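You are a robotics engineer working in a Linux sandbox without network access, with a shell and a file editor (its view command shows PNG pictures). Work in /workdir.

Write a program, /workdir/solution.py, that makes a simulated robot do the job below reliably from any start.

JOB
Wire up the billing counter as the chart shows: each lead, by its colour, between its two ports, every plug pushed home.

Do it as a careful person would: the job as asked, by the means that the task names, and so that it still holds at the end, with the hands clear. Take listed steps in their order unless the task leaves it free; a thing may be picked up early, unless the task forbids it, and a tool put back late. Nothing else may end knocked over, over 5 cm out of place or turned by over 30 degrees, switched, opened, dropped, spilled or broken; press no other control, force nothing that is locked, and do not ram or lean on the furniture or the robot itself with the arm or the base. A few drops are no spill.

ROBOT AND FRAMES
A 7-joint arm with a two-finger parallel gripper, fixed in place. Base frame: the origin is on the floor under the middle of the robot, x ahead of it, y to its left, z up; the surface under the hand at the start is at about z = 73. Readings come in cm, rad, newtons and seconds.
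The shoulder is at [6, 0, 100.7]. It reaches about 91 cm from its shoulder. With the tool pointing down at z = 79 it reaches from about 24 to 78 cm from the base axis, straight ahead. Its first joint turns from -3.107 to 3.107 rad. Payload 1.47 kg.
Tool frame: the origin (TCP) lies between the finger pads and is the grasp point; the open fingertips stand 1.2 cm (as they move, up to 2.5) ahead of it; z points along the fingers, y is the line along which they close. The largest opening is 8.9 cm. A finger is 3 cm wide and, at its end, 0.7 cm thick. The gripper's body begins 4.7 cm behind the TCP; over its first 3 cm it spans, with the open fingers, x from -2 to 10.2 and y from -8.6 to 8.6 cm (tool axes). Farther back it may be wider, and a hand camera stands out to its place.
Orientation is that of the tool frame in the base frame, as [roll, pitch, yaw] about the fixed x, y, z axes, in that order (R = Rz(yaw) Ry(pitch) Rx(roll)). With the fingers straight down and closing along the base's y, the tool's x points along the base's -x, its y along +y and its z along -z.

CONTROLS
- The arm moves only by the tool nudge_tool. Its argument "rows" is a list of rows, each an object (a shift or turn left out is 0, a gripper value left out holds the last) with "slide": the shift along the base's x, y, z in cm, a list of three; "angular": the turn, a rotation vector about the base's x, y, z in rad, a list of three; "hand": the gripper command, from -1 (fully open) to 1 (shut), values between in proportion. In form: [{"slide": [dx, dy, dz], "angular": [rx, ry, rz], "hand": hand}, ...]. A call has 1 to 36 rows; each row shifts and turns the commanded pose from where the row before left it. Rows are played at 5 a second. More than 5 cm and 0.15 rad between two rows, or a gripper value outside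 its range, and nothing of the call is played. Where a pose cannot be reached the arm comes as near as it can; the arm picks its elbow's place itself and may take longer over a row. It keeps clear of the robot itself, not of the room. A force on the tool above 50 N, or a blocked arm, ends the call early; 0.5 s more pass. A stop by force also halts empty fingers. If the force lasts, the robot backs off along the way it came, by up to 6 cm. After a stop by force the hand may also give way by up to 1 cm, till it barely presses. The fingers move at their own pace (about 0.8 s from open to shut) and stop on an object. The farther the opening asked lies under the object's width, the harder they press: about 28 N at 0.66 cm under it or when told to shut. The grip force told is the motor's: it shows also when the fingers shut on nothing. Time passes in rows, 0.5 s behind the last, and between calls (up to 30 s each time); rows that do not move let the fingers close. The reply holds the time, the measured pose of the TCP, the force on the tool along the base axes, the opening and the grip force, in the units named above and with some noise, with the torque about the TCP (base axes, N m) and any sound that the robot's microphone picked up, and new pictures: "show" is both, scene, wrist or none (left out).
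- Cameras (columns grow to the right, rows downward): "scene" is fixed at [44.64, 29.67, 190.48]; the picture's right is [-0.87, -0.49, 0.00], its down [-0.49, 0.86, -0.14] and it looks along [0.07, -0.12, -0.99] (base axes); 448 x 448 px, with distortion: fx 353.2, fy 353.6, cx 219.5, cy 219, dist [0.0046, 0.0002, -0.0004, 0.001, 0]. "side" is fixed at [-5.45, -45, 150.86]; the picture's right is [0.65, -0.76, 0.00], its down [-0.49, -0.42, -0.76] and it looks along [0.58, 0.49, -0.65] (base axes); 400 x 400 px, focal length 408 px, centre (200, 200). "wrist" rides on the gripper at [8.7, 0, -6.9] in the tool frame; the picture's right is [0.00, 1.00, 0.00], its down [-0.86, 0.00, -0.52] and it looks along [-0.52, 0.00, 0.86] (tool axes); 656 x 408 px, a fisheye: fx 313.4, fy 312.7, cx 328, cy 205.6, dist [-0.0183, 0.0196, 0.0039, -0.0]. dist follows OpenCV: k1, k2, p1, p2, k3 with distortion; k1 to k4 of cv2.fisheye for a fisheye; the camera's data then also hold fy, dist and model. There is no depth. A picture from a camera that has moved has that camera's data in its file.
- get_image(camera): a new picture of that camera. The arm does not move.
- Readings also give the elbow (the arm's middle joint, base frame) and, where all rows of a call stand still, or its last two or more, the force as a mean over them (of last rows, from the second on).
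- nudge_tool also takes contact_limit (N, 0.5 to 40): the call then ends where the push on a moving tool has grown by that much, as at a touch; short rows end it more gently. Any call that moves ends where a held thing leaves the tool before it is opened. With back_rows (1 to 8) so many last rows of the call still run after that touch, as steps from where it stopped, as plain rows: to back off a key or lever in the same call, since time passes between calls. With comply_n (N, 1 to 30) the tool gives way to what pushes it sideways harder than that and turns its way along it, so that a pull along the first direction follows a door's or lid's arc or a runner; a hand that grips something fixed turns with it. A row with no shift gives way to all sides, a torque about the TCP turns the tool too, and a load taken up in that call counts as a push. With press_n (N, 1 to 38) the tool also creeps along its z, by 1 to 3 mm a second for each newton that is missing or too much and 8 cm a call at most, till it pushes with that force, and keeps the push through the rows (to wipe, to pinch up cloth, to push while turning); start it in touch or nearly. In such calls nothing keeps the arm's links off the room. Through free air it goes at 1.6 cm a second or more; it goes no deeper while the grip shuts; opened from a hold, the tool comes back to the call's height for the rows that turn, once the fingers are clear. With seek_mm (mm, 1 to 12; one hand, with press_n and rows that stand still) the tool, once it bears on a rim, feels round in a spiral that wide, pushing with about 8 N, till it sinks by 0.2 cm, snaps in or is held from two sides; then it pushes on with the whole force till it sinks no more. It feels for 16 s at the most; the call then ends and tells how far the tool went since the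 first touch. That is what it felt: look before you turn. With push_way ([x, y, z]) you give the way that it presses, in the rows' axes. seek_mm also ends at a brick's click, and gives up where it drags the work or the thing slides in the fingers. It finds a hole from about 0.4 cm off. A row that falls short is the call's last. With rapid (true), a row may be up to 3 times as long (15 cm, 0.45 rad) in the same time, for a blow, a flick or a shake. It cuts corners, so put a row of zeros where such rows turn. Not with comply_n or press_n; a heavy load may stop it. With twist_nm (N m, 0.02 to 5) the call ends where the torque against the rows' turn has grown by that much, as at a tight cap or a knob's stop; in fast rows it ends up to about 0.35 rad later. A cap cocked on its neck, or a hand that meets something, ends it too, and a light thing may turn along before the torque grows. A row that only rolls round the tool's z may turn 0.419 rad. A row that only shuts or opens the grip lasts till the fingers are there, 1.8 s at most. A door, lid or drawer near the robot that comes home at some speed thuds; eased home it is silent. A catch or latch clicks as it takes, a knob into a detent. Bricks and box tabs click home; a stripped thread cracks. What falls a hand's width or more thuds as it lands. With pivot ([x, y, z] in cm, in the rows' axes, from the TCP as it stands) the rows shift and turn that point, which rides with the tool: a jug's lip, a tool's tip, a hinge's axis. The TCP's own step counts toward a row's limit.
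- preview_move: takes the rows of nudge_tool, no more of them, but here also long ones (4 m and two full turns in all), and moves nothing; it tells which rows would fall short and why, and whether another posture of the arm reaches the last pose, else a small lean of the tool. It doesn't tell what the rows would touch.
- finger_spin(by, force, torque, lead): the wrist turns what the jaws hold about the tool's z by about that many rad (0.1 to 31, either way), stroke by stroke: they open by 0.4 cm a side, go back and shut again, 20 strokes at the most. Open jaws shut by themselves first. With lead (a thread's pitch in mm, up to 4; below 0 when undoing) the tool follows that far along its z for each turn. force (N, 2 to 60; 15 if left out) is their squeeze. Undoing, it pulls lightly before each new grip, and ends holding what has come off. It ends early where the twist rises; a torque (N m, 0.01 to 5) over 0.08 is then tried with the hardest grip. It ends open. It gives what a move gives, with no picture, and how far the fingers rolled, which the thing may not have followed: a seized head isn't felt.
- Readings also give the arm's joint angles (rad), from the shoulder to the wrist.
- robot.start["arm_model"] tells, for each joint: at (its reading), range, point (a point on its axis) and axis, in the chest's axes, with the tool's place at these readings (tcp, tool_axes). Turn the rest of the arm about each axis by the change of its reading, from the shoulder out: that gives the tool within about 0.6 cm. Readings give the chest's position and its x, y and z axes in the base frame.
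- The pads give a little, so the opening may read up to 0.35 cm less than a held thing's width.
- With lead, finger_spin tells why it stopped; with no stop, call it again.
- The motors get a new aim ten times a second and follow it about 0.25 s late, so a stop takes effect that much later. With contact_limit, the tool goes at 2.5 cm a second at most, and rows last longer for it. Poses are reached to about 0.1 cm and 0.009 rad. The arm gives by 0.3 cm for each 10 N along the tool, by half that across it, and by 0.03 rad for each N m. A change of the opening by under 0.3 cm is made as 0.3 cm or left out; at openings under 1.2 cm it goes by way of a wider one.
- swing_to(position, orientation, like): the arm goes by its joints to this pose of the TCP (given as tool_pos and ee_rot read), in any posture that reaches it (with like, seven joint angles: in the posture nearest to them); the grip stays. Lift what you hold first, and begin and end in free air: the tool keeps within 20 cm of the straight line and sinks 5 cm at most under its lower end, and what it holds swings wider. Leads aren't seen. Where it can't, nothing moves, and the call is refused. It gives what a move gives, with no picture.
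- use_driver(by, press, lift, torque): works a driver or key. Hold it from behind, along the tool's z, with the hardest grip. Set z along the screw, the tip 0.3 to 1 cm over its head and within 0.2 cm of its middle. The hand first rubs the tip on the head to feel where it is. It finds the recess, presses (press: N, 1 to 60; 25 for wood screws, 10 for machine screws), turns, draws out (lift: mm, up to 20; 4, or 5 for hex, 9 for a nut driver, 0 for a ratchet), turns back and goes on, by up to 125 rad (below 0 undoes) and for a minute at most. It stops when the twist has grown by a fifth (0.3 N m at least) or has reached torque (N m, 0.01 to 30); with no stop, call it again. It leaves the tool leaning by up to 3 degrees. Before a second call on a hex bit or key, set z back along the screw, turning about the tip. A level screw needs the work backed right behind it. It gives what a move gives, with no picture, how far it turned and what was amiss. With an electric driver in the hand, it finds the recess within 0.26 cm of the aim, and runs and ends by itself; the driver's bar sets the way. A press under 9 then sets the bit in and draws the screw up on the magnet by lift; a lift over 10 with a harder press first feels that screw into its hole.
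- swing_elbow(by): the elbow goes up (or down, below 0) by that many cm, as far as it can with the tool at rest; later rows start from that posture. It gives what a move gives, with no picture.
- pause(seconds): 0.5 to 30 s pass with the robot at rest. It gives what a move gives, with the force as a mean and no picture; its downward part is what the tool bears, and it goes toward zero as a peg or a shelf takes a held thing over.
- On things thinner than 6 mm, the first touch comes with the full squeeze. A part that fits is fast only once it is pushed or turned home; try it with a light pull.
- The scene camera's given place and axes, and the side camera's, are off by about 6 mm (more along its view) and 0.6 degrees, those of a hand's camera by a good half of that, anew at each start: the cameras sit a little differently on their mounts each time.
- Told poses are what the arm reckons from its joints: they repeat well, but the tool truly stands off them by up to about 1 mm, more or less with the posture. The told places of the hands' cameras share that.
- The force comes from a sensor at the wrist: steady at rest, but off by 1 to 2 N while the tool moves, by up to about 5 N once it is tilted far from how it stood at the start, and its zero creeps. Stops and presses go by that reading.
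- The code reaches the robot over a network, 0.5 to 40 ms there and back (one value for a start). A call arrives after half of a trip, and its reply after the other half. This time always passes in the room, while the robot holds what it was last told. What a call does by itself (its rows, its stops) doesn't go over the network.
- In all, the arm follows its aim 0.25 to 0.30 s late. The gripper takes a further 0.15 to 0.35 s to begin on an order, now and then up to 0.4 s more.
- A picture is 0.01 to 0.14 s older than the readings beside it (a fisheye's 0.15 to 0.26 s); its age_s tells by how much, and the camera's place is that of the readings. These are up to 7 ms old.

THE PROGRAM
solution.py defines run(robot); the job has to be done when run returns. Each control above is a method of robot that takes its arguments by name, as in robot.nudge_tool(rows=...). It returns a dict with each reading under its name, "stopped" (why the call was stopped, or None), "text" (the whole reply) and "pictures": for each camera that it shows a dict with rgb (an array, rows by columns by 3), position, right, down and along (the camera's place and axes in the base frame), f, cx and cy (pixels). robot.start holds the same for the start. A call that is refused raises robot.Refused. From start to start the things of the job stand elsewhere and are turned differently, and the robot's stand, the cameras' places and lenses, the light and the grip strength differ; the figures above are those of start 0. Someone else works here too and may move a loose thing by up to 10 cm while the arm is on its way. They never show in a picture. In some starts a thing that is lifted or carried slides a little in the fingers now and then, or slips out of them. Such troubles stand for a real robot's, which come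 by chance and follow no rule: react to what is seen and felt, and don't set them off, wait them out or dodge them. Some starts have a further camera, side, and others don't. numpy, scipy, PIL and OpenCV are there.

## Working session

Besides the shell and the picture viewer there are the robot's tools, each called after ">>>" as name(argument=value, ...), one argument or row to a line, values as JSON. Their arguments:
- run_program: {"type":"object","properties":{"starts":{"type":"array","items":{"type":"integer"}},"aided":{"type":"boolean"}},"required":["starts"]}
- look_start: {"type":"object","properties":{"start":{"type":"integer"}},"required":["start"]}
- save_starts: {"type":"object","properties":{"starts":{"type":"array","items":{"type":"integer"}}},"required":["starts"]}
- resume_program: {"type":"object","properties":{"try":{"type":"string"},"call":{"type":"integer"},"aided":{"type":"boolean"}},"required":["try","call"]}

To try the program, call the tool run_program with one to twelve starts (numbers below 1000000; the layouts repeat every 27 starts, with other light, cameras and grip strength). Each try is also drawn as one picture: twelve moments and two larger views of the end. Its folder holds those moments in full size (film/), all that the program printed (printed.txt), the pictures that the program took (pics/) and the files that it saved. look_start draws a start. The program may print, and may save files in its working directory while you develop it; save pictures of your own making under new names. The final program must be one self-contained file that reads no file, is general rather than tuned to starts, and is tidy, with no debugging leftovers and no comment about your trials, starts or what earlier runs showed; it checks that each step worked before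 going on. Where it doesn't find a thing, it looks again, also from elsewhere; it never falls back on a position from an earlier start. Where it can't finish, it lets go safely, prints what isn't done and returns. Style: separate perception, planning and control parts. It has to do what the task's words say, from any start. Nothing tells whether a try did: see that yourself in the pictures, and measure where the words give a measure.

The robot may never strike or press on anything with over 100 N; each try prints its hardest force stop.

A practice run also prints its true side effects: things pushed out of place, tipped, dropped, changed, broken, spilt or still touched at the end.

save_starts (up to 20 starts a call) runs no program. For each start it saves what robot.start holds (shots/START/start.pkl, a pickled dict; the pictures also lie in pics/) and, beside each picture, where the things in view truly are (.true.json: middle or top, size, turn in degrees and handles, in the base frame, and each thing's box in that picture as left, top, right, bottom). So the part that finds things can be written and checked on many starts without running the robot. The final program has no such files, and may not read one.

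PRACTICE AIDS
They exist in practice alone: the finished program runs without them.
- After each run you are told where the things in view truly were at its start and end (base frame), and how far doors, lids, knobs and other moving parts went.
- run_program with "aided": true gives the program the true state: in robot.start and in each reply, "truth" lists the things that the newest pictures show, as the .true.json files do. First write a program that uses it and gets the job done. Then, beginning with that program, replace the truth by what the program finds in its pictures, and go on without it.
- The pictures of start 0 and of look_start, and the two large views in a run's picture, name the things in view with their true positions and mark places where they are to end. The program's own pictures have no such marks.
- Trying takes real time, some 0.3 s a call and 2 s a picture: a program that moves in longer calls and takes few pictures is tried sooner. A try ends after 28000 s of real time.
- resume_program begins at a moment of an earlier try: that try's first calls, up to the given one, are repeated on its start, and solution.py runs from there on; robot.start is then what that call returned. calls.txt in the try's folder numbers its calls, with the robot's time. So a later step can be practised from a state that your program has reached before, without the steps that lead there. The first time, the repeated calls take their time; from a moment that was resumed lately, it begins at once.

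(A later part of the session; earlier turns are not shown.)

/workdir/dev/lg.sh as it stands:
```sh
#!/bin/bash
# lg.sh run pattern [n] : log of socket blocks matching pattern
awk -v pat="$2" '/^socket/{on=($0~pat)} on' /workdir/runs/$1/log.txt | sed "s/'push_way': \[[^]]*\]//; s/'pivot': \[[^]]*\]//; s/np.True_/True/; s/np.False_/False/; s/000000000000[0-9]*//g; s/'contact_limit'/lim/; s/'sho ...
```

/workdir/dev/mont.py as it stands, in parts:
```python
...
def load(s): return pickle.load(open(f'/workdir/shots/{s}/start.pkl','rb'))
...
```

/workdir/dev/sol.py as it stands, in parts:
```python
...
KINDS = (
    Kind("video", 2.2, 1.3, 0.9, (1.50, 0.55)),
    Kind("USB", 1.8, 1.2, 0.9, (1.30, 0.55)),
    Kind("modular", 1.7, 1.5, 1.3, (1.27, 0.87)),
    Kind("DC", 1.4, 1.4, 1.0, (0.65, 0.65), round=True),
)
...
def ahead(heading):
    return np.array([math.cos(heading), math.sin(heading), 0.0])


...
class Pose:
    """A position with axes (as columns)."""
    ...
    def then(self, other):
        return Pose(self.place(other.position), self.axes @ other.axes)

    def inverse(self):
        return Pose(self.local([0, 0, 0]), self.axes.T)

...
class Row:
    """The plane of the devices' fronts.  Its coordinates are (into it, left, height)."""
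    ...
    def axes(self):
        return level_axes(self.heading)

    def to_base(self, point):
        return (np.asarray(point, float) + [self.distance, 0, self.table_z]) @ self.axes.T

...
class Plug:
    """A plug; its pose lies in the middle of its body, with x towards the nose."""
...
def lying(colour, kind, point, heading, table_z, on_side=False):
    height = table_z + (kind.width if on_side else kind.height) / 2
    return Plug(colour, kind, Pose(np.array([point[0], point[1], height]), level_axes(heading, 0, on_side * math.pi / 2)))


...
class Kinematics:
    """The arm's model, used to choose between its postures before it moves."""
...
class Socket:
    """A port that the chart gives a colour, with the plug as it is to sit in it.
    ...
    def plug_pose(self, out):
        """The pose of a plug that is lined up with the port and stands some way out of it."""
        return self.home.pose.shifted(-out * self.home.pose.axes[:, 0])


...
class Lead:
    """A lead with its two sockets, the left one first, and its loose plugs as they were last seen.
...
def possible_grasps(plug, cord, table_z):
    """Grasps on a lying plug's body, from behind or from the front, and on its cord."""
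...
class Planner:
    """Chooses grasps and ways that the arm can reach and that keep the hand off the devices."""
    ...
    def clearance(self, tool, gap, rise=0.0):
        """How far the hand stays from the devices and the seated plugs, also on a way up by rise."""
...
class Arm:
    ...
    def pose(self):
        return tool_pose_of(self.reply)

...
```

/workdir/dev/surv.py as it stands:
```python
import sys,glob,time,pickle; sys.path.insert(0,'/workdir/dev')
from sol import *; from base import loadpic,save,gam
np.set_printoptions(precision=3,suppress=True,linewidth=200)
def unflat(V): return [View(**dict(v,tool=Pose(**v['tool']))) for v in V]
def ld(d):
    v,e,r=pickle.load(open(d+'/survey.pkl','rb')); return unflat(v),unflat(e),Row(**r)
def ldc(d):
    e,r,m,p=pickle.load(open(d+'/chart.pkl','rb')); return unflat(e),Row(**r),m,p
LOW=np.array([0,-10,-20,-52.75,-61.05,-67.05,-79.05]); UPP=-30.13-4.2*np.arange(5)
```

```bash
cd /workdir; dev/lg.sh 021_start12 "purple 1 try (4|5)" 190 | tail -14; dev/lg.sh 021_start5 "orange 1" 190 | grep -v "^   play\|^   swing\|seated" | cut -c1-110; cd dev; python3 - <<'E'
from surv import *
import pickle
m=Kinematics(pickle.load(open('/workdir/shots/4/start.pkl','rb')))
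row=Row(0,55.)
def sock(lat,h,k,seated):
    c=row.to_base([0,lat,h]); return Socket(None,Plug('red',KINDS[k],Pose(c-1.5*ahead(0),row.axes)),lat,h,seated)
g=sock(-52.75+45,4.05,2,False); L=Lead('x',None,[sock(-46.93+45,10.44,3,True),sock(-42.73+45,10.44,1,True),g]); pl=Planner(m,row,[L])
p=lying('green',KINDS[2],[40,0],0,73.)
for gr in list(possible_grasps(p,[],73.))[:12]:
    t=g.plug_pose(0).then(p.pose.inverse()).then(gr.tool); print(round(math.acos(-t.axes[2,2]),2),round(pl.clearance(t,1.7),2),end=' | ')
E
```

```text
   play 5 {lim: 6} t1311.2 p[24.07 53.73 75.94] q[1.06 0.54 0.17 2.06 0.14 0.34 2.47] F[ 0.2 -0.5 -0.1] g3.44  
   play 1 {} t1312.6 p[24.07 53.73 75.94] q[1.06 0.54 0.17 2.06 0.14 0.34 2.47] F[ 0.3 -0.5  0.3] g1.8  
   play 2 {lim: 6.0} t1314.0 p[23.98 53.7  78.02] q[1.06 0.48 0.17 2.06 0.14 0.39 2.48] F[ 0.3 -0.5 -0.5] g1.8  
   play 5 {lim: 6.0} t1318.3 p[24.04 53.75 87.19] q[1.06 0.3  0.16 2.03 0.13 0.6  2.51] F[ 0.1 -0.5 -0.4] g1.8  
   play 8 {lim: 6.0} t1320.5 p[23.34 56.82 87.18] q[ 2.13  0.58 -0.94  1.9   0.58  0.71  3.06] F[ 0.  -0.5 -0.3] g1.8  
   play 2 {lim: 6.0} t1321.3 p[23.34 56.83 87.19] q[ 2.13  0.58 -0.94  1.9   0.58  0.71  3.06] F[ 0.  -0.2 -0.3] g1.8  
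TROUBLE a pose was out of the arm's reach
   play 1 {lim: 5.0} t1322.1 p[23.34 56.82 87.18] q[ 2.13  0.58 -0.94  1.9   0.58  0.71  3.06] F[ 0.1 -0.2 -0.2] g1.8  
   play 12 {lim: 5.0} t1327.1 p[23.31 56.83 76.14] q[ 1.92  0.73 -0.65  1.92  0.73  0.47  2.97] F[ 0.2 -0.4  0. ] g1.8  
   play 1 {} t1328.3 p[23.31 56.83 76.14] q[ 1.92  0.73 -0.65  1.92  0.73  0.47  2.97] F[ 0.2 -0.3  0.4] g3.0  
socket purple 1 try 5 1328.3
   play 3 {lim: 5.0} t1333.6 p[23.3  56.83 87.98] q[ 2.15  0.57 -0.96  1.9   0.59  0.72  3.06] F[ 0.3 -0.4  0.1] g3.0  
   play 1 {lim: 5.0} t1334.5 p[23.3  56.83 88.16] q[ 2.15  0.56 -0.97  1.9   0.59  0.73  3.06] F[ 0.2 -0.3  0. ] g3.0  
TROUBLE a pose was out of the arm's reach
socket orange 1 try 1 769.8
  plug [-12.41 -36.52] -1.18 0.78 cord 26 -> -8 direct cost 38.4 at -0.6 w1.8 o3.4 side 1 tilt 0.25 k 70
  plug [-12.36 -36.38] -1.16 0.81 cord 26 -> -8 direct cost 29.5 at -0.6 w1.8 o3.4 side 1 tilt 0.25 k 71
NOTE pull [ 1. -1. -1.]
TROUBLE the lead caught on something
socket orange 1 try 2 821.2
  plug [ -9.21 -19.27] -0.4 0.87 cord 0 -> -8 ASIDE cost 9.6 at 1.8 w1.8 o2.7 side 1 tilt 0.25 k 72
  plug [ -9.79 -19.97] 3.01 0.72 cord 0 -> -8 ASIDE cost 29.6 at 0.0 w1.8 o3.4 side -1 tilt 0.25 k 73
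  plug [ -9.51 -19.85] 3.05 0.67 cord 0 -> -8 ASIDE cost 27.0 at 0.9 w1.8 o3.4 side -1 tilt 0.25 k 74
  aside to [-14.  -31.1   0.6] 0.8
TROUBLE the fingers came down on something
socket orange 1 try 3 874.0
  plug [ -9.63 -19.82] -0.52 0.9 cord 4 -> -8 ASIDE cost 25.0 at 1.8 w1.8 o2.7 side 1 tilt 0.25 k 75
  plug [ -9.78 -20.24] -0.45 0.69 cord 4 -> -8 ASIDE cost 8.8 at 1.8 w1.8 o2.7 side 1 tilt 0.25 k 76
  aside to [-14.  -32.6   0.6] -1.02
socket orange 1 try 4 923.3
  plug [-15.12 -31.19] -0.54 0.75 cord 4 -> -8 ASIDE cost 9.6 at -2.0 w1.8 o2.7 side 1 tilt 0.25 k 78
  plug [-15.09 -31.22] -0.56 0.76 cord 4 -> -8 ASIDE cost 31.5 at -2.0 w1.8 o2.7 side 1 tilt 0.25 k 79
  aside to [-14.  -38.6   0.6] -0.62
socket orange 1 try 5 969.8
  plug [-8.41 15.79] -0.05 0.97 cord 0 -> -8 ASIDE cost 85.0 at 1.8 w1.8 o2.7 side 1 tilt 0.25 k 81
TROUBLE the orange plug was not where it had been seen
socket orange 1 try 6 999.1
  plug [-13.94 -35.29] -0.81 0.62 cord 3 -> -8 direct cost 23.9 at -1.0 w1.8 o2.7 side 1 tilt 0.25 k 82
  plug [-13.78 -35.15] -0.79 0.64 cord 4 -> -8 direct cost 2.3 at -0.6 w1.8 o2.7 side 1 tilt 0.25 k 83
TROUBLE the fingers did not close on the plug as planned
socket orange 1 try 7 1032.0
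  plug [-13.93 -34.45] -0.73 0.77 cord 26 -> -8 direct cost 3.6 at -1.4 w1.8 o3.4 side 1 tilt 0.25 k 84
  plug [-13.74 -34.57] -0.7 0.64 cord 5 -> -8 direct cost 30.9 at -1.4 w1.8 o2.7 side 1 tilt 0.25 k 85
TROUBLE the fingers did not close on the plug as planned
socket orange 1 try 8 1068.5
  plug [-13.82 -34.18] -0.66 0.73 cord 5 -> -8 ASIDE cost 6.5 at -0.6 w1.8 o2.7 side 1 tilt 0.25 k 86
  plug [-13.81 -34.18] -0.65 0.65 cord 26 -> -8 ASIDE cost 44.9 at -2.0 w1.8 o2.7 side 1 tilt 0.25 k 87
  aside to [-11.  -40.1   0.6] -0.29
socket orange 1 try 9 1115.5
  plug [-12.35 -36.32] -0.61 0.73 cord 26 -> -8 ASIDE cost 6.0 at -0.6 w1.8 o3.4 side 1 tilt 0.25 k 89
  plug [-12.25 -36.35] -0.59 0.64 cord 26 -> -8 ASIDE cost 18.6 at -4.4 w0.4 o1.6 side 1 tilt 0.00 k 90
  plug [-12.27 -36.36] -0.57 0.81 cord 26 -> -8 ASIDE cost 17.4 at -4.3 w0.4 o1.6 side 1 tilt 0.00 k 91
  aside to [ -8.  -43.1   0.6] -0.1
0.25 -0.23 | 0.34 0.01 | 0.43 -0.01 | 0.52 0.31 | 0.25 -0.1 | 0.34 0.01 | 0.43 0.23 | 0.52 0.31 | 0.25 -0.04 | 0.34 0.08 | 0.43 0.32 | 0.52 0.48 | 
```

```bash
cd /workdir/dev; python3 kv.py 3 0.8 021_start5:70,71,72,74,78,81,82,85,91
```

```text
(no output)
```

View /workdir/tmp/s.png

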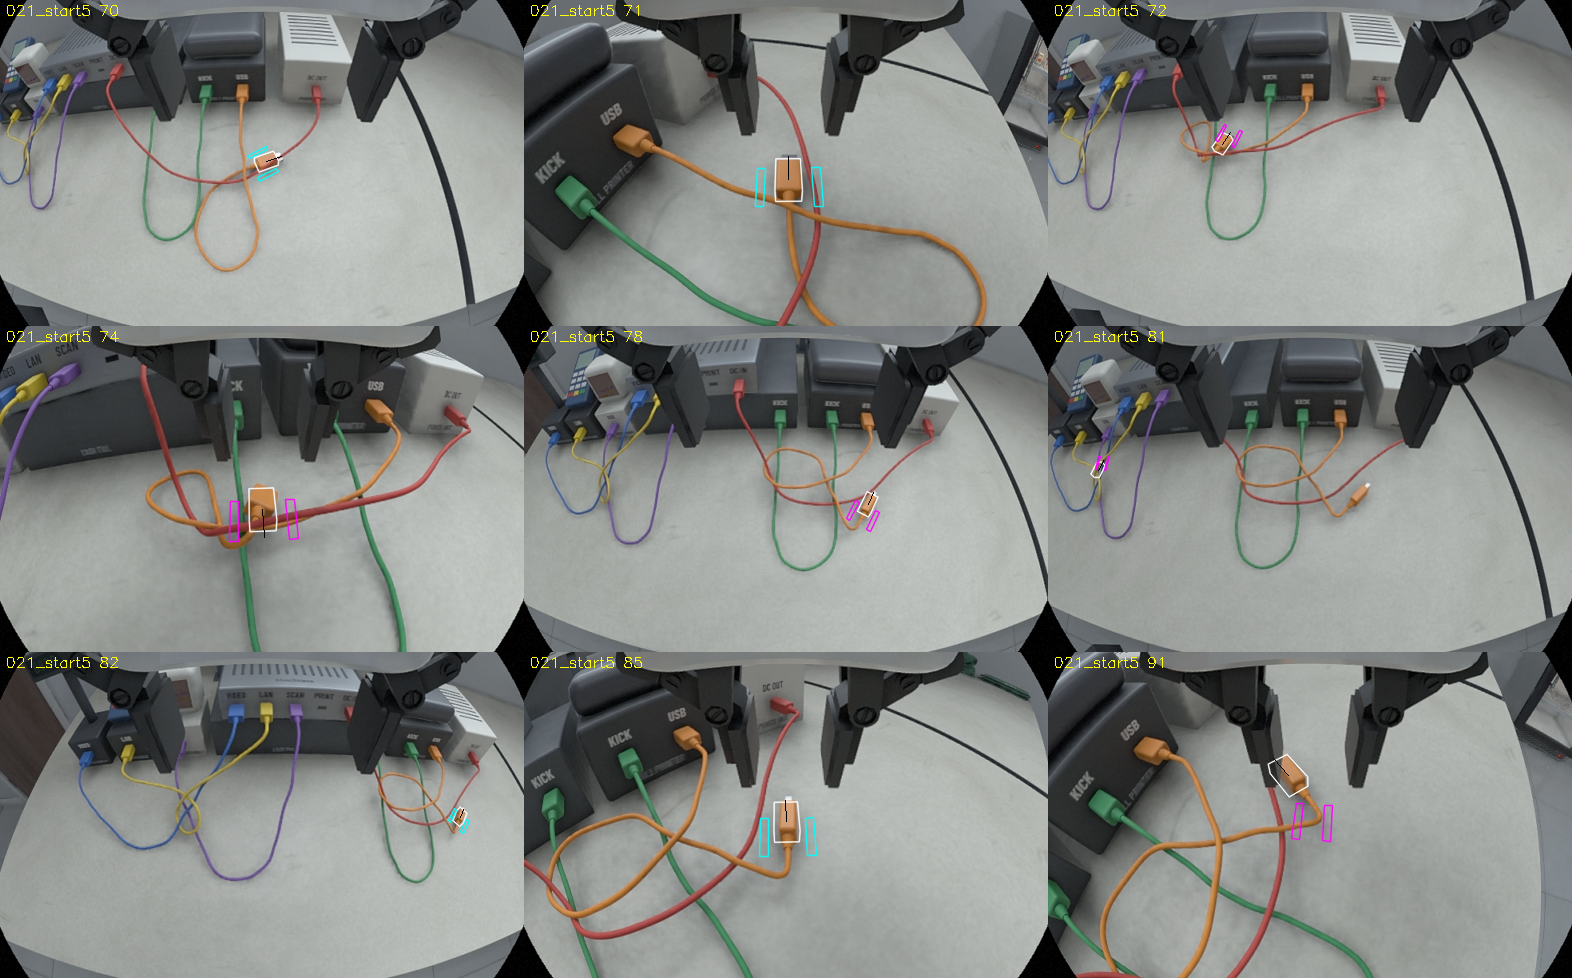

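```bash
cd /workdir; dev/lg.sh 021_start5 "orange 1 try 1" 190 | sed 's/q\[[^]]*\]//' | tail -17 | cut -c1-130; dev/lg.sh 021_start5 "orange 2" 190 | grep "plug" ;  dev/lg.sh 021_start5 "orange 1 try (6|7)" 190 | grep -B1 TROUBLE | sed 's/q\[[^]]*\]//'; grep -n " 80[0-9]\.[0-9] s\| 81[0-9]\.[0-9] s" runs/021_start5/calls.txt | cut -d: -f2 | paste -sd' '
```

```text
   play 5 {lim: 5.0, show} t788.7 p[62.91 13.   81.89]  F[-0.5 -0.2  0.1] g3.48  
  plug [-12.36 -36.38] -1.16 0.81 cord 26 -> -8 direct cost 29.5 at -0.6 w1.8 o3.4 side 1 tilt 0.25 k 71
   play 1 {lim: 10} t790.8 p[62.88 13.   78.96]  F[-0.4 -0.3 -0.3] g3.48  
   play 6 {lim: 6} t792.6 p[62.82 13.1  75.96]  F[-0.6  0.1 -0.2] g3.48  
   play 2 {} t793.6 p[62.79 13.08 75.96]  F[-0.6  0.   0.1] g3.48  
   play 1 {} t795.0 p[62.79 13.07 75.95]  F[-0.7 -0.1  0.2] g1.8  
   play 2 {lim: 6.0} t796.4 p[62.78 13.   77.91]  F[-0.5  0.1 -0.4] g1.8  
   play 5 {lim: 6.0} t800.7 p[62.79 13.12 87.3 ]  F[-0.4  0.  -0.7] g1.8  
   play 14 {lim: 6.0} t809.5 p[51.05 28.46 87.27]  F[ 0.8 -1.1 -0.8] g1.8 @ 11: TOUCH
   play 4 {lim: 6.0} t811.0 p[50.64 29.06 87.27]  F[ 1.8 -1.5 -0.9] g1.8 @ 2: TOUCH
   play 4 {lim: 6.0} t812.4 p[50.23 29.58 87.2 ]  F[ 0.9 -1.3 -0.7] g1.8 @ 2: TOUCH
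NOTE pull [ 1. -1. -1.]
TROUBLE the lead caught on something
   play 2 {lim: 5.0} t813.8 p[51.77 28.32 87.2 ]  F[-0.5  0.2 -0.4] g1.8  
   play 1 {lim: 5.0} t814.6 p[51.76 28.32 87.21]  F[-0.6  0.1 -0.4] g1.8  
   play 12 {lim: 5.0} t819.6 p[51.85 28.45 77.5 ]  F[-0.1  0.9  2.4] g1.8 @ 12: TOUCH
   play 1 {} t821.2 p[51.78 28.31 77.39]  F[-0.1 -0.5  0.6] g3.0  
  plug [-18.13 -42.46] -0.53 0.9 cord 26 -> -8 direct cost 1.4 at -0.6 w1.8 o3.4 side -1 tilt 0.25 k 63
  plug [-18.13 -42.46] -0.53 0.9 cord 26 -> -33 direct cost 1.4 at -0.6 w1.8 o3.4 side -1 tilt 0.25 k 64
  plug [-14.47 -36.25] -0.52 0.87 cord 26 -> -8 ASIDE cost 11.6 at -4.5 w0.4 o1.6 side -1 tilt 0.00 k 65
  plug [-14.47 -36.25] -0.52 0.87 cord 26 -> -33 ASIDE cost 11.6 at -4.5 w0.4 o1.6 side -1 tilt 0.00 k 66
  plug [-18.14 -42.39] -0.53 0.91 cord 26 -> -33 direct cost 1.4 at -0.6 w1.8 o3.4 side -1 tilt 0.25 k 67
   play 1 {} t1030.8 p[60.86 12.4  75.93]  F[-0.5  0.   0.6] g1.2  
TROUBLE the fingers did not close on the plug as planned
--
   play 1 {} t1067.1 p[59.67 12.72 75.9 ]  F[-0.3  0.   0.3] g1.2  
TROUBLE the fingers did not close on the plug as planned
333 800.7 s nudge_tool 334 809.5 s nudge_tool 335 811.0 s nudge_tool 336 812.4 s nudge_tool 337 813.8 s nudge_tool 338 814.6 s nudge_tool 339 819.6 s nudge_tool
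```

```bash
cd /workdir; wc -l src/*; cat src/1_geometry.py
```

```text
  234 src/1_geometry.py
  527 src/2_perception.py
  412 src/3_planning.py
  151 src/4_control.py
  408 src/5_job.py
 1732 total
"""Wire up the billing counter as its chart shows.

Lengths are in cm, angles in rad and forces in N.  The file has five parts:
geometry, perception, planning, control and the job itself.
"""
import itertools
import math
from dataclasses import dataclass, field, replace
from functools import partial

import cv2
import numpy as np
from scipy import ndimage
from scipy.optimize import least_squares
from scipy.spatial.transform import Rotation

# =============================================================================
# Geometry: frames, cameras and the shapes of the hand and the plugs
# =============================================================================

UP = np.array([0.0, 0.0, 1.0])
NOMINAL_TABLE_Z = 73.0
FULL_GAP = 8.9
FINGER_HALF_WIDTH = 1.5
BODY_LENGTH = 3.0
BOOT_LENGTH = 1.0
CORD_RADIUS = 0.2
CORD_LENGTH = 45.0


class Trouble(Exception):
    """A step did not work; the message says which."""


@dataclass(frozen=True)
class Kind:
    """A type of connector: its plug's body and nose, and its port's opening."""
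    name: str
    width: float
    height: float
    nose: float
    opening: tuple
    round: bool = False


KINDS = (
    Kind("video", 2.2, 1.3, 0.9, (1.50, 0.55)),
    Kind("USB", 1.8, 1.2, 0.9, (1.30, 0.55)),
    Kind("modular", 1.7, 1.5, 1.3, (1.27, 0.87)),
    Kind("DC", 1.4, 1.4, 1.0, (0.65, 0.65), round=True),
)


def wrap(angle):
    return (angle + math.pi) % (2 * math.pi) - math.pi


def turn(rotation_vector):
    return cv2.Rodrigues(np.asarray(rotation_vector, float))[0]


def ahead(heading):
    return np.array([math.cos(heading), math.sin(heading), 0.0])


def leftward(heading):
    return ahead(heading + math.pi / 2)


def heading_of(vector):
    return math.atan2(vector[1], vector[0])


def level_axes(heading, pitch=0.0, roll=0.0):
    """Axes (forward, left, up) of a thing; a positive pitch lifts its front."""
    return turn(UP * heading) @ turn([0, -pitch, 0]) @ turn([roll, 0, 0])


@dataclass(frozen=True, eq=False)
class Pose:
    """A position with axes (as columns)."""
    position: np.ndarray
    axes: np.ndarray

    def place(self, points):
        return np.asarray(points, float) @ self.axes.T + self.position

    def local(self, points):
        return (np.asarray(points, float) - self.position) @ self.axes

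    def then(self, other):
        return Pose(self.place(other.position), self.axes @ other.axes)

    def inverse(self):
        return Pose(self.local([0, 0, 0]), self.axes.T)

    def shifted(self, by):
        return Pose(self.position + by, self.axes)

    def gap_to(self, other):
        """The shift and the turn, about the base's axes, that lead to another pose."""
        return other.position - self.position, Rotation.from_matrix(other.axes @ self.axes.T).as_rotvec()


def along(start, poses, step, step_turn=0.13):
    """Evenly spaced poses on straight lines from start through the given ones."""
    path = []
    for pose in poses:
        shift, rotation = start.gap_to(pose)
        count = max(1, math.ceil(np.linalg.norm(shift) / step), math.ceil(np.linalg.norm(rotation) / step_turn))
        path += [Pose(start.position + shift * part, turn(rotation * part) @ start.axes)
                 for part in np.arange(1, count + 1) / count]
        start = pose
    return path


def tool_axes(heading, tilt, roll=0.0):
    """The tool's axes with the fingers down, tilted forward, the camera behind."""
    return level_axes(heading, 0.0, roll) @ turn([0, -tilt, 0]) @ np.diag([-1.0, 1.0, -1.0])


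def fingertip_depth(gap):
    """How far the fingertips stand ahead of the TCP; the fingers ride on links."""
    return math.sqrt(5.5 ** 2 - (gap / 2 - 0.9) ** 2) - 2.99


def finger_boxes(gap):
    """Boxes (low corner, high corner) in the tool frame that hold both fingers."""
    tip, half = fingertip_depth(gap), gap / 2
    boxes = []
    for width, near, far, top, foot in ((1.5, 0.0, 0.6, 1.8, 0.0), (1.5, 0.0, 1.25, 4.0, 1.8),
                                        (1.8, 0.3, 1.9, 5.4, 4.1), (1.5, 0.3, 3.4, 7.5, 5.4)):
        boxes.append(([-width, half + near, tip - top], [width, half + far, tip - foot]))
        boxes.append(([-width, -half - far, tip - top], [width, -half - near, tip - foot]))
    return np.array(boxes)


def box_points(low, high, spacing):
    """A grid of points that fills a box, its faces included."""
    axes = [np.linspace(a, b, int((b - a) / spacing) + 2) for a, b in zip(low, high)]
    return np.stack(np.meshgrid(*axes), -1).reshape(-1, 3)


def hand_points(gap):
    """Points in the tool frame that outline the fingers, the gripper's body, its camera and the wrist."""
    boxes = [*finger_boxes(gap), ([-2.0, -6.4, -7.7], [2.0, 6.4, -4.7]), ([2.0, -2.5, -8.5], [10.2, 2.5, -4.7])]
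    rings = [radius * ahead(angle) - UP * back for angle in np.arange(16) * math.pi / 8
             for radius, back in ((3.75, 7.7), (3.75, 11.0), (4.5, 14.0), (4.5, 20.0))]
    return np.vstack([box_points(low, high, 1.0) for low, high in boxes] + rings)


@dataclass(frozen=True)
class Row:
    """The plane of the devices' fronts.  Its coordinates are (into it, left, height)."""
    heading: float
    distance: float
    table_z: float = NOMINAL_TABLE_Z

    @property
    def axes(self):
        return level_axes(self.heading)

    def to_base(self, point):
        return (np.asarray(point, float) + [self.distance, 0, self.table_z]) @ self.axes.T

    def to_row(self, point):
        return np.asarray(point, float) @ self.axes - [self.distance, 0, self.table_z]

    def tool_pose(self, point, tilt=0.0, heading=0.0, roll=0.0):
        return Pose(self.to_base(point), tool_axes(self.heading + heading, tilt, roll))


@dataclass(frozen=True)
class View:
    """A picture with its camera and, for the hand's camera, the state of the hand."""
    rgb: np.ndarray
    position: np.ndarray
    axes: np.ndarray
    focal: np.ndarray
    centre: np.ndarray
    distortion: np.ndarray
    fisheye: bool
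    tool: Pose = None
    gap: float = None

    @classmethod
    def of(cls, picture, tool=None, gap=None):
        axes = np.column_stack([picture["right"], picture["down"], picture["along"]])
        return cls(picture["rgb"], np.array(picture["position"], float),
                   Rotation.from_matrix(axes).as_matrix(),
                   np.array([picture["f"], picture.get("fy", picture["f"])]),
                   np.array([picture["cx"], picture["cy"]]),
                   np.array(picture.get("dist", np.zeros(5)), float),
                   picture.get("model") == "fisheye", tool, gap)

    def mounted(self, error):
        """The view with its camera shifted and turned by error, in its own axes."""
        return replace(self, position=self.position + self.axes @ error[:3],
                       axes=self.axes @ turn(error[3:]))

    def _stretch(self, square):
        k = self.distortion
        if self.fisheye:
            return 1 + square * (k[0] + square * (k[1] + square * (k[2] + square * k[3])))
        return 1 + square * (k[0] + square * k[1])

    def project(self, points):
        local = (np.asarray(points, float) - self.position) @ self.axes
        side = np.hypot(local[..., 0], local[..., 1]) + 1e-9
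        angle = np.minimum(np.arctan2(side, local[..., 2]), 1.5)
        radius = angle if self.fisheye else np.tan(angle)
        scale = radius * self._stretch(radius ** 2) / side
        return local[..., :2] * scale[..., None] * self.focal + self.centre

    def rays(self, pixels):
        flat = (np.asarray(pixels, float) - self.centre) / self.focal
        seen = np.linalg.norm(flat, axis=-1) + 1e-9
        radius = seen
        for _ in range(6):
            radius = seen / self._stretch(radius ** 2)
        angle = radius if self.fisheye else np.arctan(radius)
        across = flat * (np.sin(angle) / seen)[..., None]
        return np.concatenate([across, np.cos(angle)[..., None]], -1) @ self.axes.T

    def sample(self, image, points):
        """The values of a picture-sized image where a 2-D array of points is seen."""
        pixels = self.project(points).astype(np.float32)
        return cv2.remap(image, pixels[..., 0], pixels[..., 1], cv2.INTER_LINEAR)


def plane_grid(origin, right, down, size, step):
    """Points of a plane, as rows by columns, from its top left corner."""
    columns, rows = (np.arange(round(length / step) + 1) * step for length in size)
    return origin + rows[:, None, None] * down + columns[None, :, None] * right
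```

```bash
cd /workdir; cat src/3_planning.py
```

```text
# =============================================================================
# Planning: postures, viewpoints, grasps and the order of the work
# =============================================================================

TRAVEL_HEIGHT = 16.0


class Kinematics:
    """The arm's model, used to choose between its postures before it moves."""

    def __init__(self, start):
        model = start["arm_model"]
        chest = Pose(np.array(start["chest position"]), np.array(start["chest axes"]).T)
        self.zero, self.limits = np.array(model["at"]), np.array(model["range"])
        self.points = chest.place(model["point"])
        self.directions = np.array(model["axis"]) @ chest.axes.T
        self.tool = chest.then(Pose(np.array(model["tcp"]), np.array(model["tool_axes"]).T))
        self.shoulder = self.points[1]

    def forward(self, joints):
        """The tool's pose, and how each joint shifts it (in units of 30 cm) and turns it."""
        link, points, directions = Pose(np.zeros(3), np.eye(3)), [], []
        for point, direction, angle in zip(self.points, self.directions, joints - self.zero):
            points.append(link.place(point))
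            directions.append(link.axes @ direction)
            rotation = turn(direction * angle)
            link = link.then(Pose(point - rotation @ point, rotation))
        tool = link.then(self.tool)
        return tool, np.hstack([np.cross(directions, tool.position - points) / 30, directions]).T

    def solve(self, pose, joints):
        """Joint angles near the given ones that reach a pose, or None."""
        low, high = self.limits[:, 0] + 0.03, self.limits[:, 1] - 0.03
        low[3] = 0.7
        for _ in range(25):
            tool, jacobian = self.forward(joints)
            shift, rotation = tool.gap_to(pose)
            error = np.concatenate([shift / 30, rotation])
            if np.linalg.norm(error) < 3e-3:
                return joints
            free = np.ones(7, bool)
            for _ in range(2):
                usable = jacobian * free
                step = usable.T @ np.linalg.solve(usable @ usable.T + 1e-4 * np.eye(6), error)
                free &= ~(((joints <= low) & (step < 0)) | ((joints >= high) & (step > 0)))
            joints = np.clip(joints + step * min(1.0, 0.4 / np.abs(step).max()), low, high)
        return None

    def bearing(self, pose):
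        return heading_of(pose.position - self.shoulder)

    def twist(self, pose):
        """How far the hand is turned to the right of the arm's bearing.

        With no twist the last joint is just beyond either end of its range, so the arm has two
        postures: side 1 for twists above zero, and side -1 for those below.
        """
        return wrap(self.bearing(pose) - heading_of(pose.axes[:, 1]) + math.pi / 2)

    def wind(self, pose, side):
        """How far the last joint is from its end stop in a side's posture; below zero the elbow has to help."""
        return (side * self.twist(pose) + 1.5) % (2 * math.pi) - 1.5

    def posture(self, pose, side):
        """The plain, elbow-up joint angles for a pose, or None if it is out of reach."""
        last = side * max(self.wind(pose, side) - math.pi, -3.0)
        return self.solve(pose, np.array([self.bearing(pose), 0.3, 0.0, 1.9, 0.0, 0.8, last]))

    def reaches(self, pose):
        return self.posture(pose, 1 if self.twist(pose) > 0 else -1) is not None

    def upright_way(self, joints):
        """Postures with the upper arm upright, by which an elbow that has swung far round gets back with the hand high."""
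        upright = np.array([joints[0], 0.0, joints[2], 1.8, 0.0, 1.35, joints[6]])
        return [upright, upright + joints[2] * np.array([1, 0, -1, 0, 0, 0, 0])]

    def for_side(self, pose, side):
        """The pose, turned just enough to suit a side."""
        lack = max(0.0, 0.15 - self.wind(pose, side))
        return Pose(pose.position, turn(-side * lack * UP) @ pose.axes)


def hub_pose(row, shoulder, lateral):
    """A pose high above the counter where the hand can turn freely."""
    into, left, _ = row.to_row(shoulder)
    return row.tool_pose([max(-22.0, min(into + 34, -16.0)), np.clip(lateral, left - 45, left + 45), 24.0])


def survey_pose(row, lateral, number, side):
    """Viewpoints along the row; they differ in turn, which reveals how the camera is mounted."""
    height, tilt, heading, roll = ((15.5, 0.3, -0.12, 0.0), (17.5, 0.15, -0.4, 0.0),
                                   (10.0, 0.22, -0.1, 0.25), (15.5, 0.35, 0.25, -0.15))[number % 4]
    return row.tool_pose([-7.5, lateral, height], tilt, side * heading, side * roll)


def chart_pose(row, lateral):
    return row.tool_pose([-17.0, lateral, 45.0], 0.65)


def inspection_pose(row, lateral):
    return row.tool_pose([-5.5, lateral, TRAVEL_HEIGHT + 1.5], 0.4)


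# --- leads and their order -------------------------------------------------------

@dataclass(eq=False)
class Socket:
    """A port that the chart gives a colour, with the plug as it is to sit in it.

    held is the pose in the tool frame of the plug that was last brought to it, and seen_out how far
    out that plug seemed to stand just after it had snapped in.
    """
    port: Port
    home: Plug
    lateral: float
    height: float
    seated: bool = False
    checked: bool = False
    held: Pose = None
    seen_out: float = 0.0

    def plug_pose(self, out):
        """The pose of a plug that is lined up with the port and stands some way out of it."""
        return self.home.pose.shifted(-out * self.home.pose.axes[:, 0])


@dataclass(eq=False)
class Lead:
    """A lead with its two sockets, the left one first, and its loose plugs as they were last seen.

    tries and grasps tell what has been tried since one of its plugs last went home.
    """
    colour: str
    kind: Kind
    sockets: list
    loose: list = field(default_factory=list)
    tries: int = 0
    grasps: list = field(default_factory=list)

    @property
    def empty(self):
        return [socket for socket in self.sockets if not socket.seated]

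    @property
    def anchors(self):
        """Where the cord leaves the plugs that are seated."""
        return [socket.plug_pose(BODY_LENGTH / 2 + BOOT_LENGTH).position for socket in self.sockets if socket.seated]

    def resting_heading(self, plug, point):
        """How a plug will point if it is put down at a point: away from the middle of its springy cord."""
        middle = plug.pose.place([-CORD_LENGTH / 2, 0, 0])[:2]
        for end in (self.anchors + [point]) * 5:
            middle = end[:2] + CORD_LENGTH / 2 * ahead(heading_of(middle - end[:2]))[:2]
        return heading_of(point[:2] - middle)

    def stretch(self, start, end):
        """By how much fingers that may be in the loop of the finished lead would overstretch it on a way."""
        before, after = (sum(np.linalg.norm(point - anchor) for anchor in self.anchors) for point in (start, end))
        return max(0.0, after - max(before, CORD_LENGTH - 6)) if not self.empty and before < CORD_LENGTH + 3 else 0.0

    def remember(self, plugs):
        """Note newly seen plugs, and keep old ones only for those that were not seen."""
        def apart(old):
            return min((np.linalg.norm(old.pose.position - new.pose.position) for new in plugs), default=0.0)

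        self.loose = (plugs + sorted(self.loose, key=apart, reverse=True))[:len(self.empty)]

    def note_home(self, plug):
        """Note that the plug that lay there has gone into its socket."""
        self.loose = sorted(self.loose, key=lambda each: -np.linalg.norm(each.pose.position - plug.pose.position))[:-1]
        self.tries, self.grasps = 0, []


def match_chart(row, ports, chart):
    """The leads that the chart asks for, or an empty list if the ports don't match it."""
    ports = sorted(ports, key=lambda port: -row.to_row(port.centre)[1])
    heights = np.array([port.centre[2] for port in ports])
    upper = heights > (heights.min() + heights.max()) / 2
    if [upper.sum(), (~upper).sum()] != [len(tier) for tier in chart]:
        return []
    tiers = {True: iter(chart[0]), False: iter(chart[1])}
    colours = [next(tiers[bool(high)]) for high in upper]
    leads = []
    for colour in dict.fromkeys(colours):
        ends = [port for port, each in zip(ports, colours) if each == colour]
        kind = KINDS[np.prod([port.outlines for port in ends], 0).argmax()]
        homes = [Plug(colour, kind, Pose(port.centre - BODY_LENGTH / 2 * ahead(row.heading), row.axes)) for port in ends]
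        leads.append(Lead(colour, kind, [Socket(port, home, *row.to_row(port.centre)[1:])
                                         for port, home in zip(ends, homes)]))
    return leads


def covering_risk(lead, leads, row):
    """Roughly how many loose plugs of other leads the loop of a lead will lie on once it is plugged in."""
    left, right = (socket.lateral for socket in lead.sockets)
    angles = np.linspace(0, math.pi, 40)
    depth = (CORD_LENGTH - 0.65 * (left - right)) / 2
    loop = np.column_stack([-3 - depth * np.sin(angles).clip(0) ** 0.7,
                            (left + right) / 2 + (left - right) / 2 * np.cos(angles)])
    places = [row.to_row(plug.pose.position)[:2] for other in leads if other is not lead for plug in other.loose]
    return sum(math.exp(-np.sum((loop - place) ** 2, 1).min() / 4.0 ** 2) for place in places)


def next_lead(leads, row):
    """The lead to work on: one that is half done, else the one that will bury least; hard ones wait their turn."""
    return min((lead for lead in leads if lead.empty), default=None,
               key=lambda lead: (lead.tries // 3, len(lead.empty), covering_risk(lead, leads, row)))


def pairing_cost(lead, plug, socket, row):
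    """The cost of taking a plug to a socket first, if that crosses the lead or drapes it over its other plug."""
    others = [row.to_row(each.pose.position)[1] for each in lead.loose if each is not plug]
    if not others:
        return 0.0
    away = np.sign(row.to_row(plug.pose.position)[1] - others[0])
    crossed = (away > 0) != (socket is lead.sockets[0])
    return 9.0 * crossed + float(np.clip(8.0 - away * (socket.lateral - others[0]), 0, 8))


# --- grasps and carrying -------------------------------------------------------------

TILTS = (0.25, 0.34, 0.43, 0.52)
WIND_RANGE = (-0.55, 3.6)
CORRIDOR = -8.0
STANDOFF = 2.7
HOVER = 6.0


@dataclass(frozen=True, eq=False)
class Grasp:
    """Where and how wide to grip.  Only a direct grasp is fit to push the plug into its port."""
    spot: Pose
    tool: Pose
    opening: float
    width: float
    direct: bool
    cost: float
    side: int = 0

    def crowding(self, clutter):
        """How much of the clutter, in square cm as seen from above, the fingers would come down on or enclose."""
        local = self.spot.local(clutter)
        inside = (np.abs(local[:, 0]) < FINGER_HALF_WIDTH + 0.15) & (np.abs(local[:, 1]) < self.opening / 2 + 0.65)
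        return len(np.unique(clutter[inside, :2].round(2), axis=0)) * CLUTTER_STEP ** 2


def grasp_at(spot, table_z, tilt, width, spare, direct, cost):
    """A grasp with the middle of the fingertips over a level spot, along its x, and just clear of the counter."""
    axes = tool_axes(heading_of(spot.axes[:, 0]), tilt)
    tip = np.array([*spot.position[:2], table_z + min(0.15, width / 6) + FINGER_HALF_WIDTH * math.sin(tilt)])
    return Grasp(spot, Pose(tip - axes[:, 2] * fingertip_depth(width), axes), width + spare, width, direct, cost)


def possible_grasps(plug, cord, table_z):
    """Grasps on a lying plug's body, from behind or from the front, and on its cord."""
    level, width = Pose(plug.pose.position, level_axes(plug.heading)), plug.kind.width
    for spare, narrow in ((1.6, 0.0), (0.9, 0.6)):
        for back, tilt in itertools.product((0.6, 1.0, 1.4), TILTS):
            spot = level.shifted(-(back - (tilt - TILTS[0])) * level.axes[:, 0])
            yield grasp_at(spot, table_z, tilt, width, spare, True, narrow + back + 3 * tilt)
        for back, tilt, flip in itertools.product((-1.8, -0.9, 0.0, 0.9, 2.0), (0.0, 0.25, 0.5), (0.0, math.pi)):
            spot = Pose(level.place([-back, 0, 0]), level_axes(plug.heading + flip))
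            yield grasp_at(spot, table_z, tilt, width, spare, False, 6 + narrow + abs(back) + abs(tilt - 0.2) + flip)
    for (index, spot), tilt in itertools.product(list(enumerate(cord))[3::2], (0.0, 0.2)):
        yield grasp_at(spot, table_z, tilt, 2 * CORD_RADIUS, 1.2, False, 11 + 0.15 * index + tilt)


def centred(held):
    """A plug's pose in the tool frame once the pads have squared it up between them."""
    forward = held.axes[:, 0] * [1, 0, 1]
    forward /= np.linalg.norm(forward)
    left = np.array([0.0, 1.0, 0.0])
    return Pose(held.position * [1, 0, 1], np.column_stack([forward, left, np.cross(forward, left)]))


class Planner:
    """Chooses grasps and ways that the arm can reach and that keep the hand off the devices."""

    def __init__(self, model, row, leads):
        self.model, self.row, self.leads = model, row, leads
        self.sockets = [socket for lead in leads for socket in lead.sockets]

    def seated_plugs(self):
        return [socket.home for socket in self.sockets if socket.seated]

    def clearance(self, tool, gap, rise=0.0):
        """How far the hand stays from the devices and the seated plugs, also on a way up by rise."""
        hand = tool.place(hand_points(gap))
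        room = -self.row.to_row(hand)[:, 0].max()
        for plug in self.seated_plugs():
            local = plug.pose.local(hand) + [BOOT_LENGTH / 2, 0, 0]
            local[:, 2] -= np.clip(local[:, 2], -rise, 0)
            half = np.array([BODY_LENGTH + BOOT_LENGTH, plug.kind.width, plug.kind.height]) / 2
            room = min(room, (np.abs(local) - half).max(1).min())
        return room

    def suits(self, tool, side):
        return WIND_RANGE[0] < self.model.wind(tool, side) < WIND_RANGE[1] and self.model.posture(tool, side) is not None

    def strain(self, tools):
        """By how much the last joint falls short of some poses on the side that suits them best, and that side."""
        winds = {side: [self.model.wind(tool, side) for tool in tools] for side in (1, -1)}
        return min((max(0.1 - min(each), max(each) - math.pi), side) for side, each in winds.items())

    @staticmethod
    def poses_for(grasp, plug, socket):
        """The poses of the tool that a grasp has to allow."""
        pushing = socket.plug_pose(-0.3).then(plug.pose.inverse()).then(grasp.tool)
        return [grasp.tool, grasp.tool.shifted(UP * HOVER)] + [pushing] * grasp.direct

    def with_side(self, grasp, plug, socket):
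        """The grasp with its side and the cost of the strain on it."""
        strain, side = self.strain(self.poses_for(grasp, plug, socket))
        return replace(grasp, side=side, cost=grasp.cost + 2 * max(0.0, strain) + 8 * max(0.0, strain - 0.35))

    def allows(self, grasp, plug, socket):
        return (self.clearance(grasp.tool, grasp.opening, 15.0) > 0.35
                and all(self.suits(tool, grasp.side) for tool in self.poses_for(grasp, plug, socket)))

    def choose_grasp(self, lead, plug, socket, cord, clutter):
        """The cheapest grasp on a lying plug that is free, within reach and not tried in vain, or None."""
        grasps = []
        for grasp in possible_grasps(plug, cord, self.row.table_z):
            crowding = grasp.crowding(clutter)
            grasp = replace(grasp, cost=grasp.cost + 15 * (crowding > 0.15) + 8 * crowding)
            for each in [grasp] + [replace(grasp, direct=False, cost=grasp.cost + 4.5)] * grasp.direct:
                repeats = sum(old.direct == each.direct and np.linalg.norm(old.spot.position - each.spot.position) < 1.2
                              for old in lead.grasps)
                grasps.append(self.with_side(replace(each, cost=each.cost + 6 * repeats), plug, socket))
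        return next((grasp for grasp in sorted(grasps, key=lambda grasp: grasp.cost)
                     if self.allows(grasp, plug, socket)), None)

    def within_reach(self, pose):
        """The pose, drawn in towards the shoulder as far as the arm needs."""
        for _ in range(20):
            if self.model.reaches(pose):
                break
            pose = pose.shifted(-1.5 * ahead(self.model.bearing(pose)))
        return pose

    def way_over(self, start, goal, side):
        """Poses that take the empty hand over the cords to above a goal, turning it the way its side allows."""
        ends = []
        for pose in (start, goal):
            into, left, height = self.row.to_row(pose.position)
            away = max(0.0, 3.0 - self.clearance(pose, FULL_GAP))
            ends.append(self.within_reach(Pose(self.row.to_base([into - away, left, max(height, TRAVEL_HEIGHT)]), pose.axes)))
        change = side * (self.model.wind(ends[0], side) - self.model.wind(ends[1], side))
        if abs(change) > 1.0:
            into, left, height = self.row.to_row(ends[1].position)
            place = self.row.to_base([min(into, -14.0), left, height])
            ends[1:1] = [self.within_reach(Pose(place, axes)) for axes in (turn(UP * change / 2) @ start.axes, goal.axes)]
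        return ends

    def can_push(self, socket, held):
        """Whether a plug that is held like this can be pushed all the way home."""
        tool = socket.plug_pose(0.0).then(held.inverse())
        return self.clearance(tool, socket.home.kind.width) > 0.15 and self.model.reaches(tool)

    def carrying_way(self, start, socket):
        """Poses that take a plug up, along the row above the cords, and before a socket."""
        goal = socket.plug_pose(socket.home.kind.nose + STANDOFF)
        begin, end = self.row.to_row(start.position), self.row.to_row(goal.position)
        low, high = sorted((begin[1], end[1]))
        height = 1.5 + max(each.height for each in self.sockets
                           if each is socket or (each.seated and low - 8 < each.lateral < high + 8))
        return [start.shifted(UP * 2.0),
                Pose(self.row.to_base([min(begin[0], CORRIDOR), begin[1], height]), start.axes),
                Pose(self.row.to_base([CORRIDOR, end[1], height]), goal.axes), goal]

    def shifting_way(self, grasp, tool):
        """Poses of the tool that draw a plug off the devices and take it to above another place.

        A long way leads over the cords, unless the plug would dangle from its cord.
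        """
        far = np.linalg.norm(tool.position - grasp.tool.position) > 7.0 and grasp.width > 1.0
        height = UP * (10.0 if far else 3.5)
        drawn = grasp.tool.shifted(UP * 2.0 - 1.5 * ahead(self.row.heading))
        return [drawn, drawn.shifted(height - UP * 2.0), tool.shifted(height), tool.shifted(UP * 3.0)]

    def resting_places(self, lead, plug, socket, grasp, overview):
        """Where a plug might be put down, best first: each as (the plug as it will lie, its next grasp)."""
        here = self.row.to_row(plug.pose.position)
        laterals = [each.lateral for each in self.sockets]
        pad = box_points([-4.5, -3.0, 0.0], [3.5, 3.0, 0.0], 0.3)
        places = []
        for into, left in itertools.product(np.arange(-23, -6, 1.5), np.arange(min(laterals) - 6, max(laterals), 1.5)):
            point = self.row.to_base([into, left, 0.0])
            shift = point - self.row.to_base(here * [1, 1, 0])
            if 3 < np.linalg.norm(shift) < 22 and all(np.linalg.norm(point - anchor) < 0.75 * CORD_LENGTH
                                                      for anchor in lead.anchors):
                resting = lying(plug.colour, plug.kind, point, lead.resting_heading(plug, point), self.row.table_z)
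                then = self.with_side(next(possible_grasps(resting, [], self.row.table_z)), resting, socket)
                cost = (then.cost + 100 * (1 - bare_share(overview, resting.pose.place(pad))) + 0.25 * np.linalg.norm(shift)
                        + 3 * sum(other.stretch(grasp.spot.position, grasp.spot.position + shift) for other in self.leads)
                        + 5 * sum(np.linalg.norm(old.spot.position - point) < 3 for old in lead.grasps))
                places.append((cost, resting, then))
        return [place[1:] for place in sorted(places, key=lambda place: place[0])]

    def free_spot(self, lead, plug, socket, grasp, overview):
        """The tool's pose for putting a plug down where it lies clear and, if that can be, ready for its socket."""
        places = self.resting_places(lead, plug, socket, grasp, overview)[:60]
        ready = (resting for resting, then in places if self.allows(then, resting, socket))
        for resting in itertools.chain(ready, (resting for resting, _ in places)):
            for part in (1.0, 0.5, 0.0):
                axes = turn(UP * part * wrap(resting.heading - plug.heading)) @ plug.pose.axes
                tool = Pose(resting.pose.position, axes).then(plug.pose.inverse()).then(grasp.tool)
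                if self.clearance(tool, grasp.opening, 15.0) > 1.0 and self.suits(tool, grasp.side):
                    return tool
        raise Trouble("there was no room to put a plug down")
```

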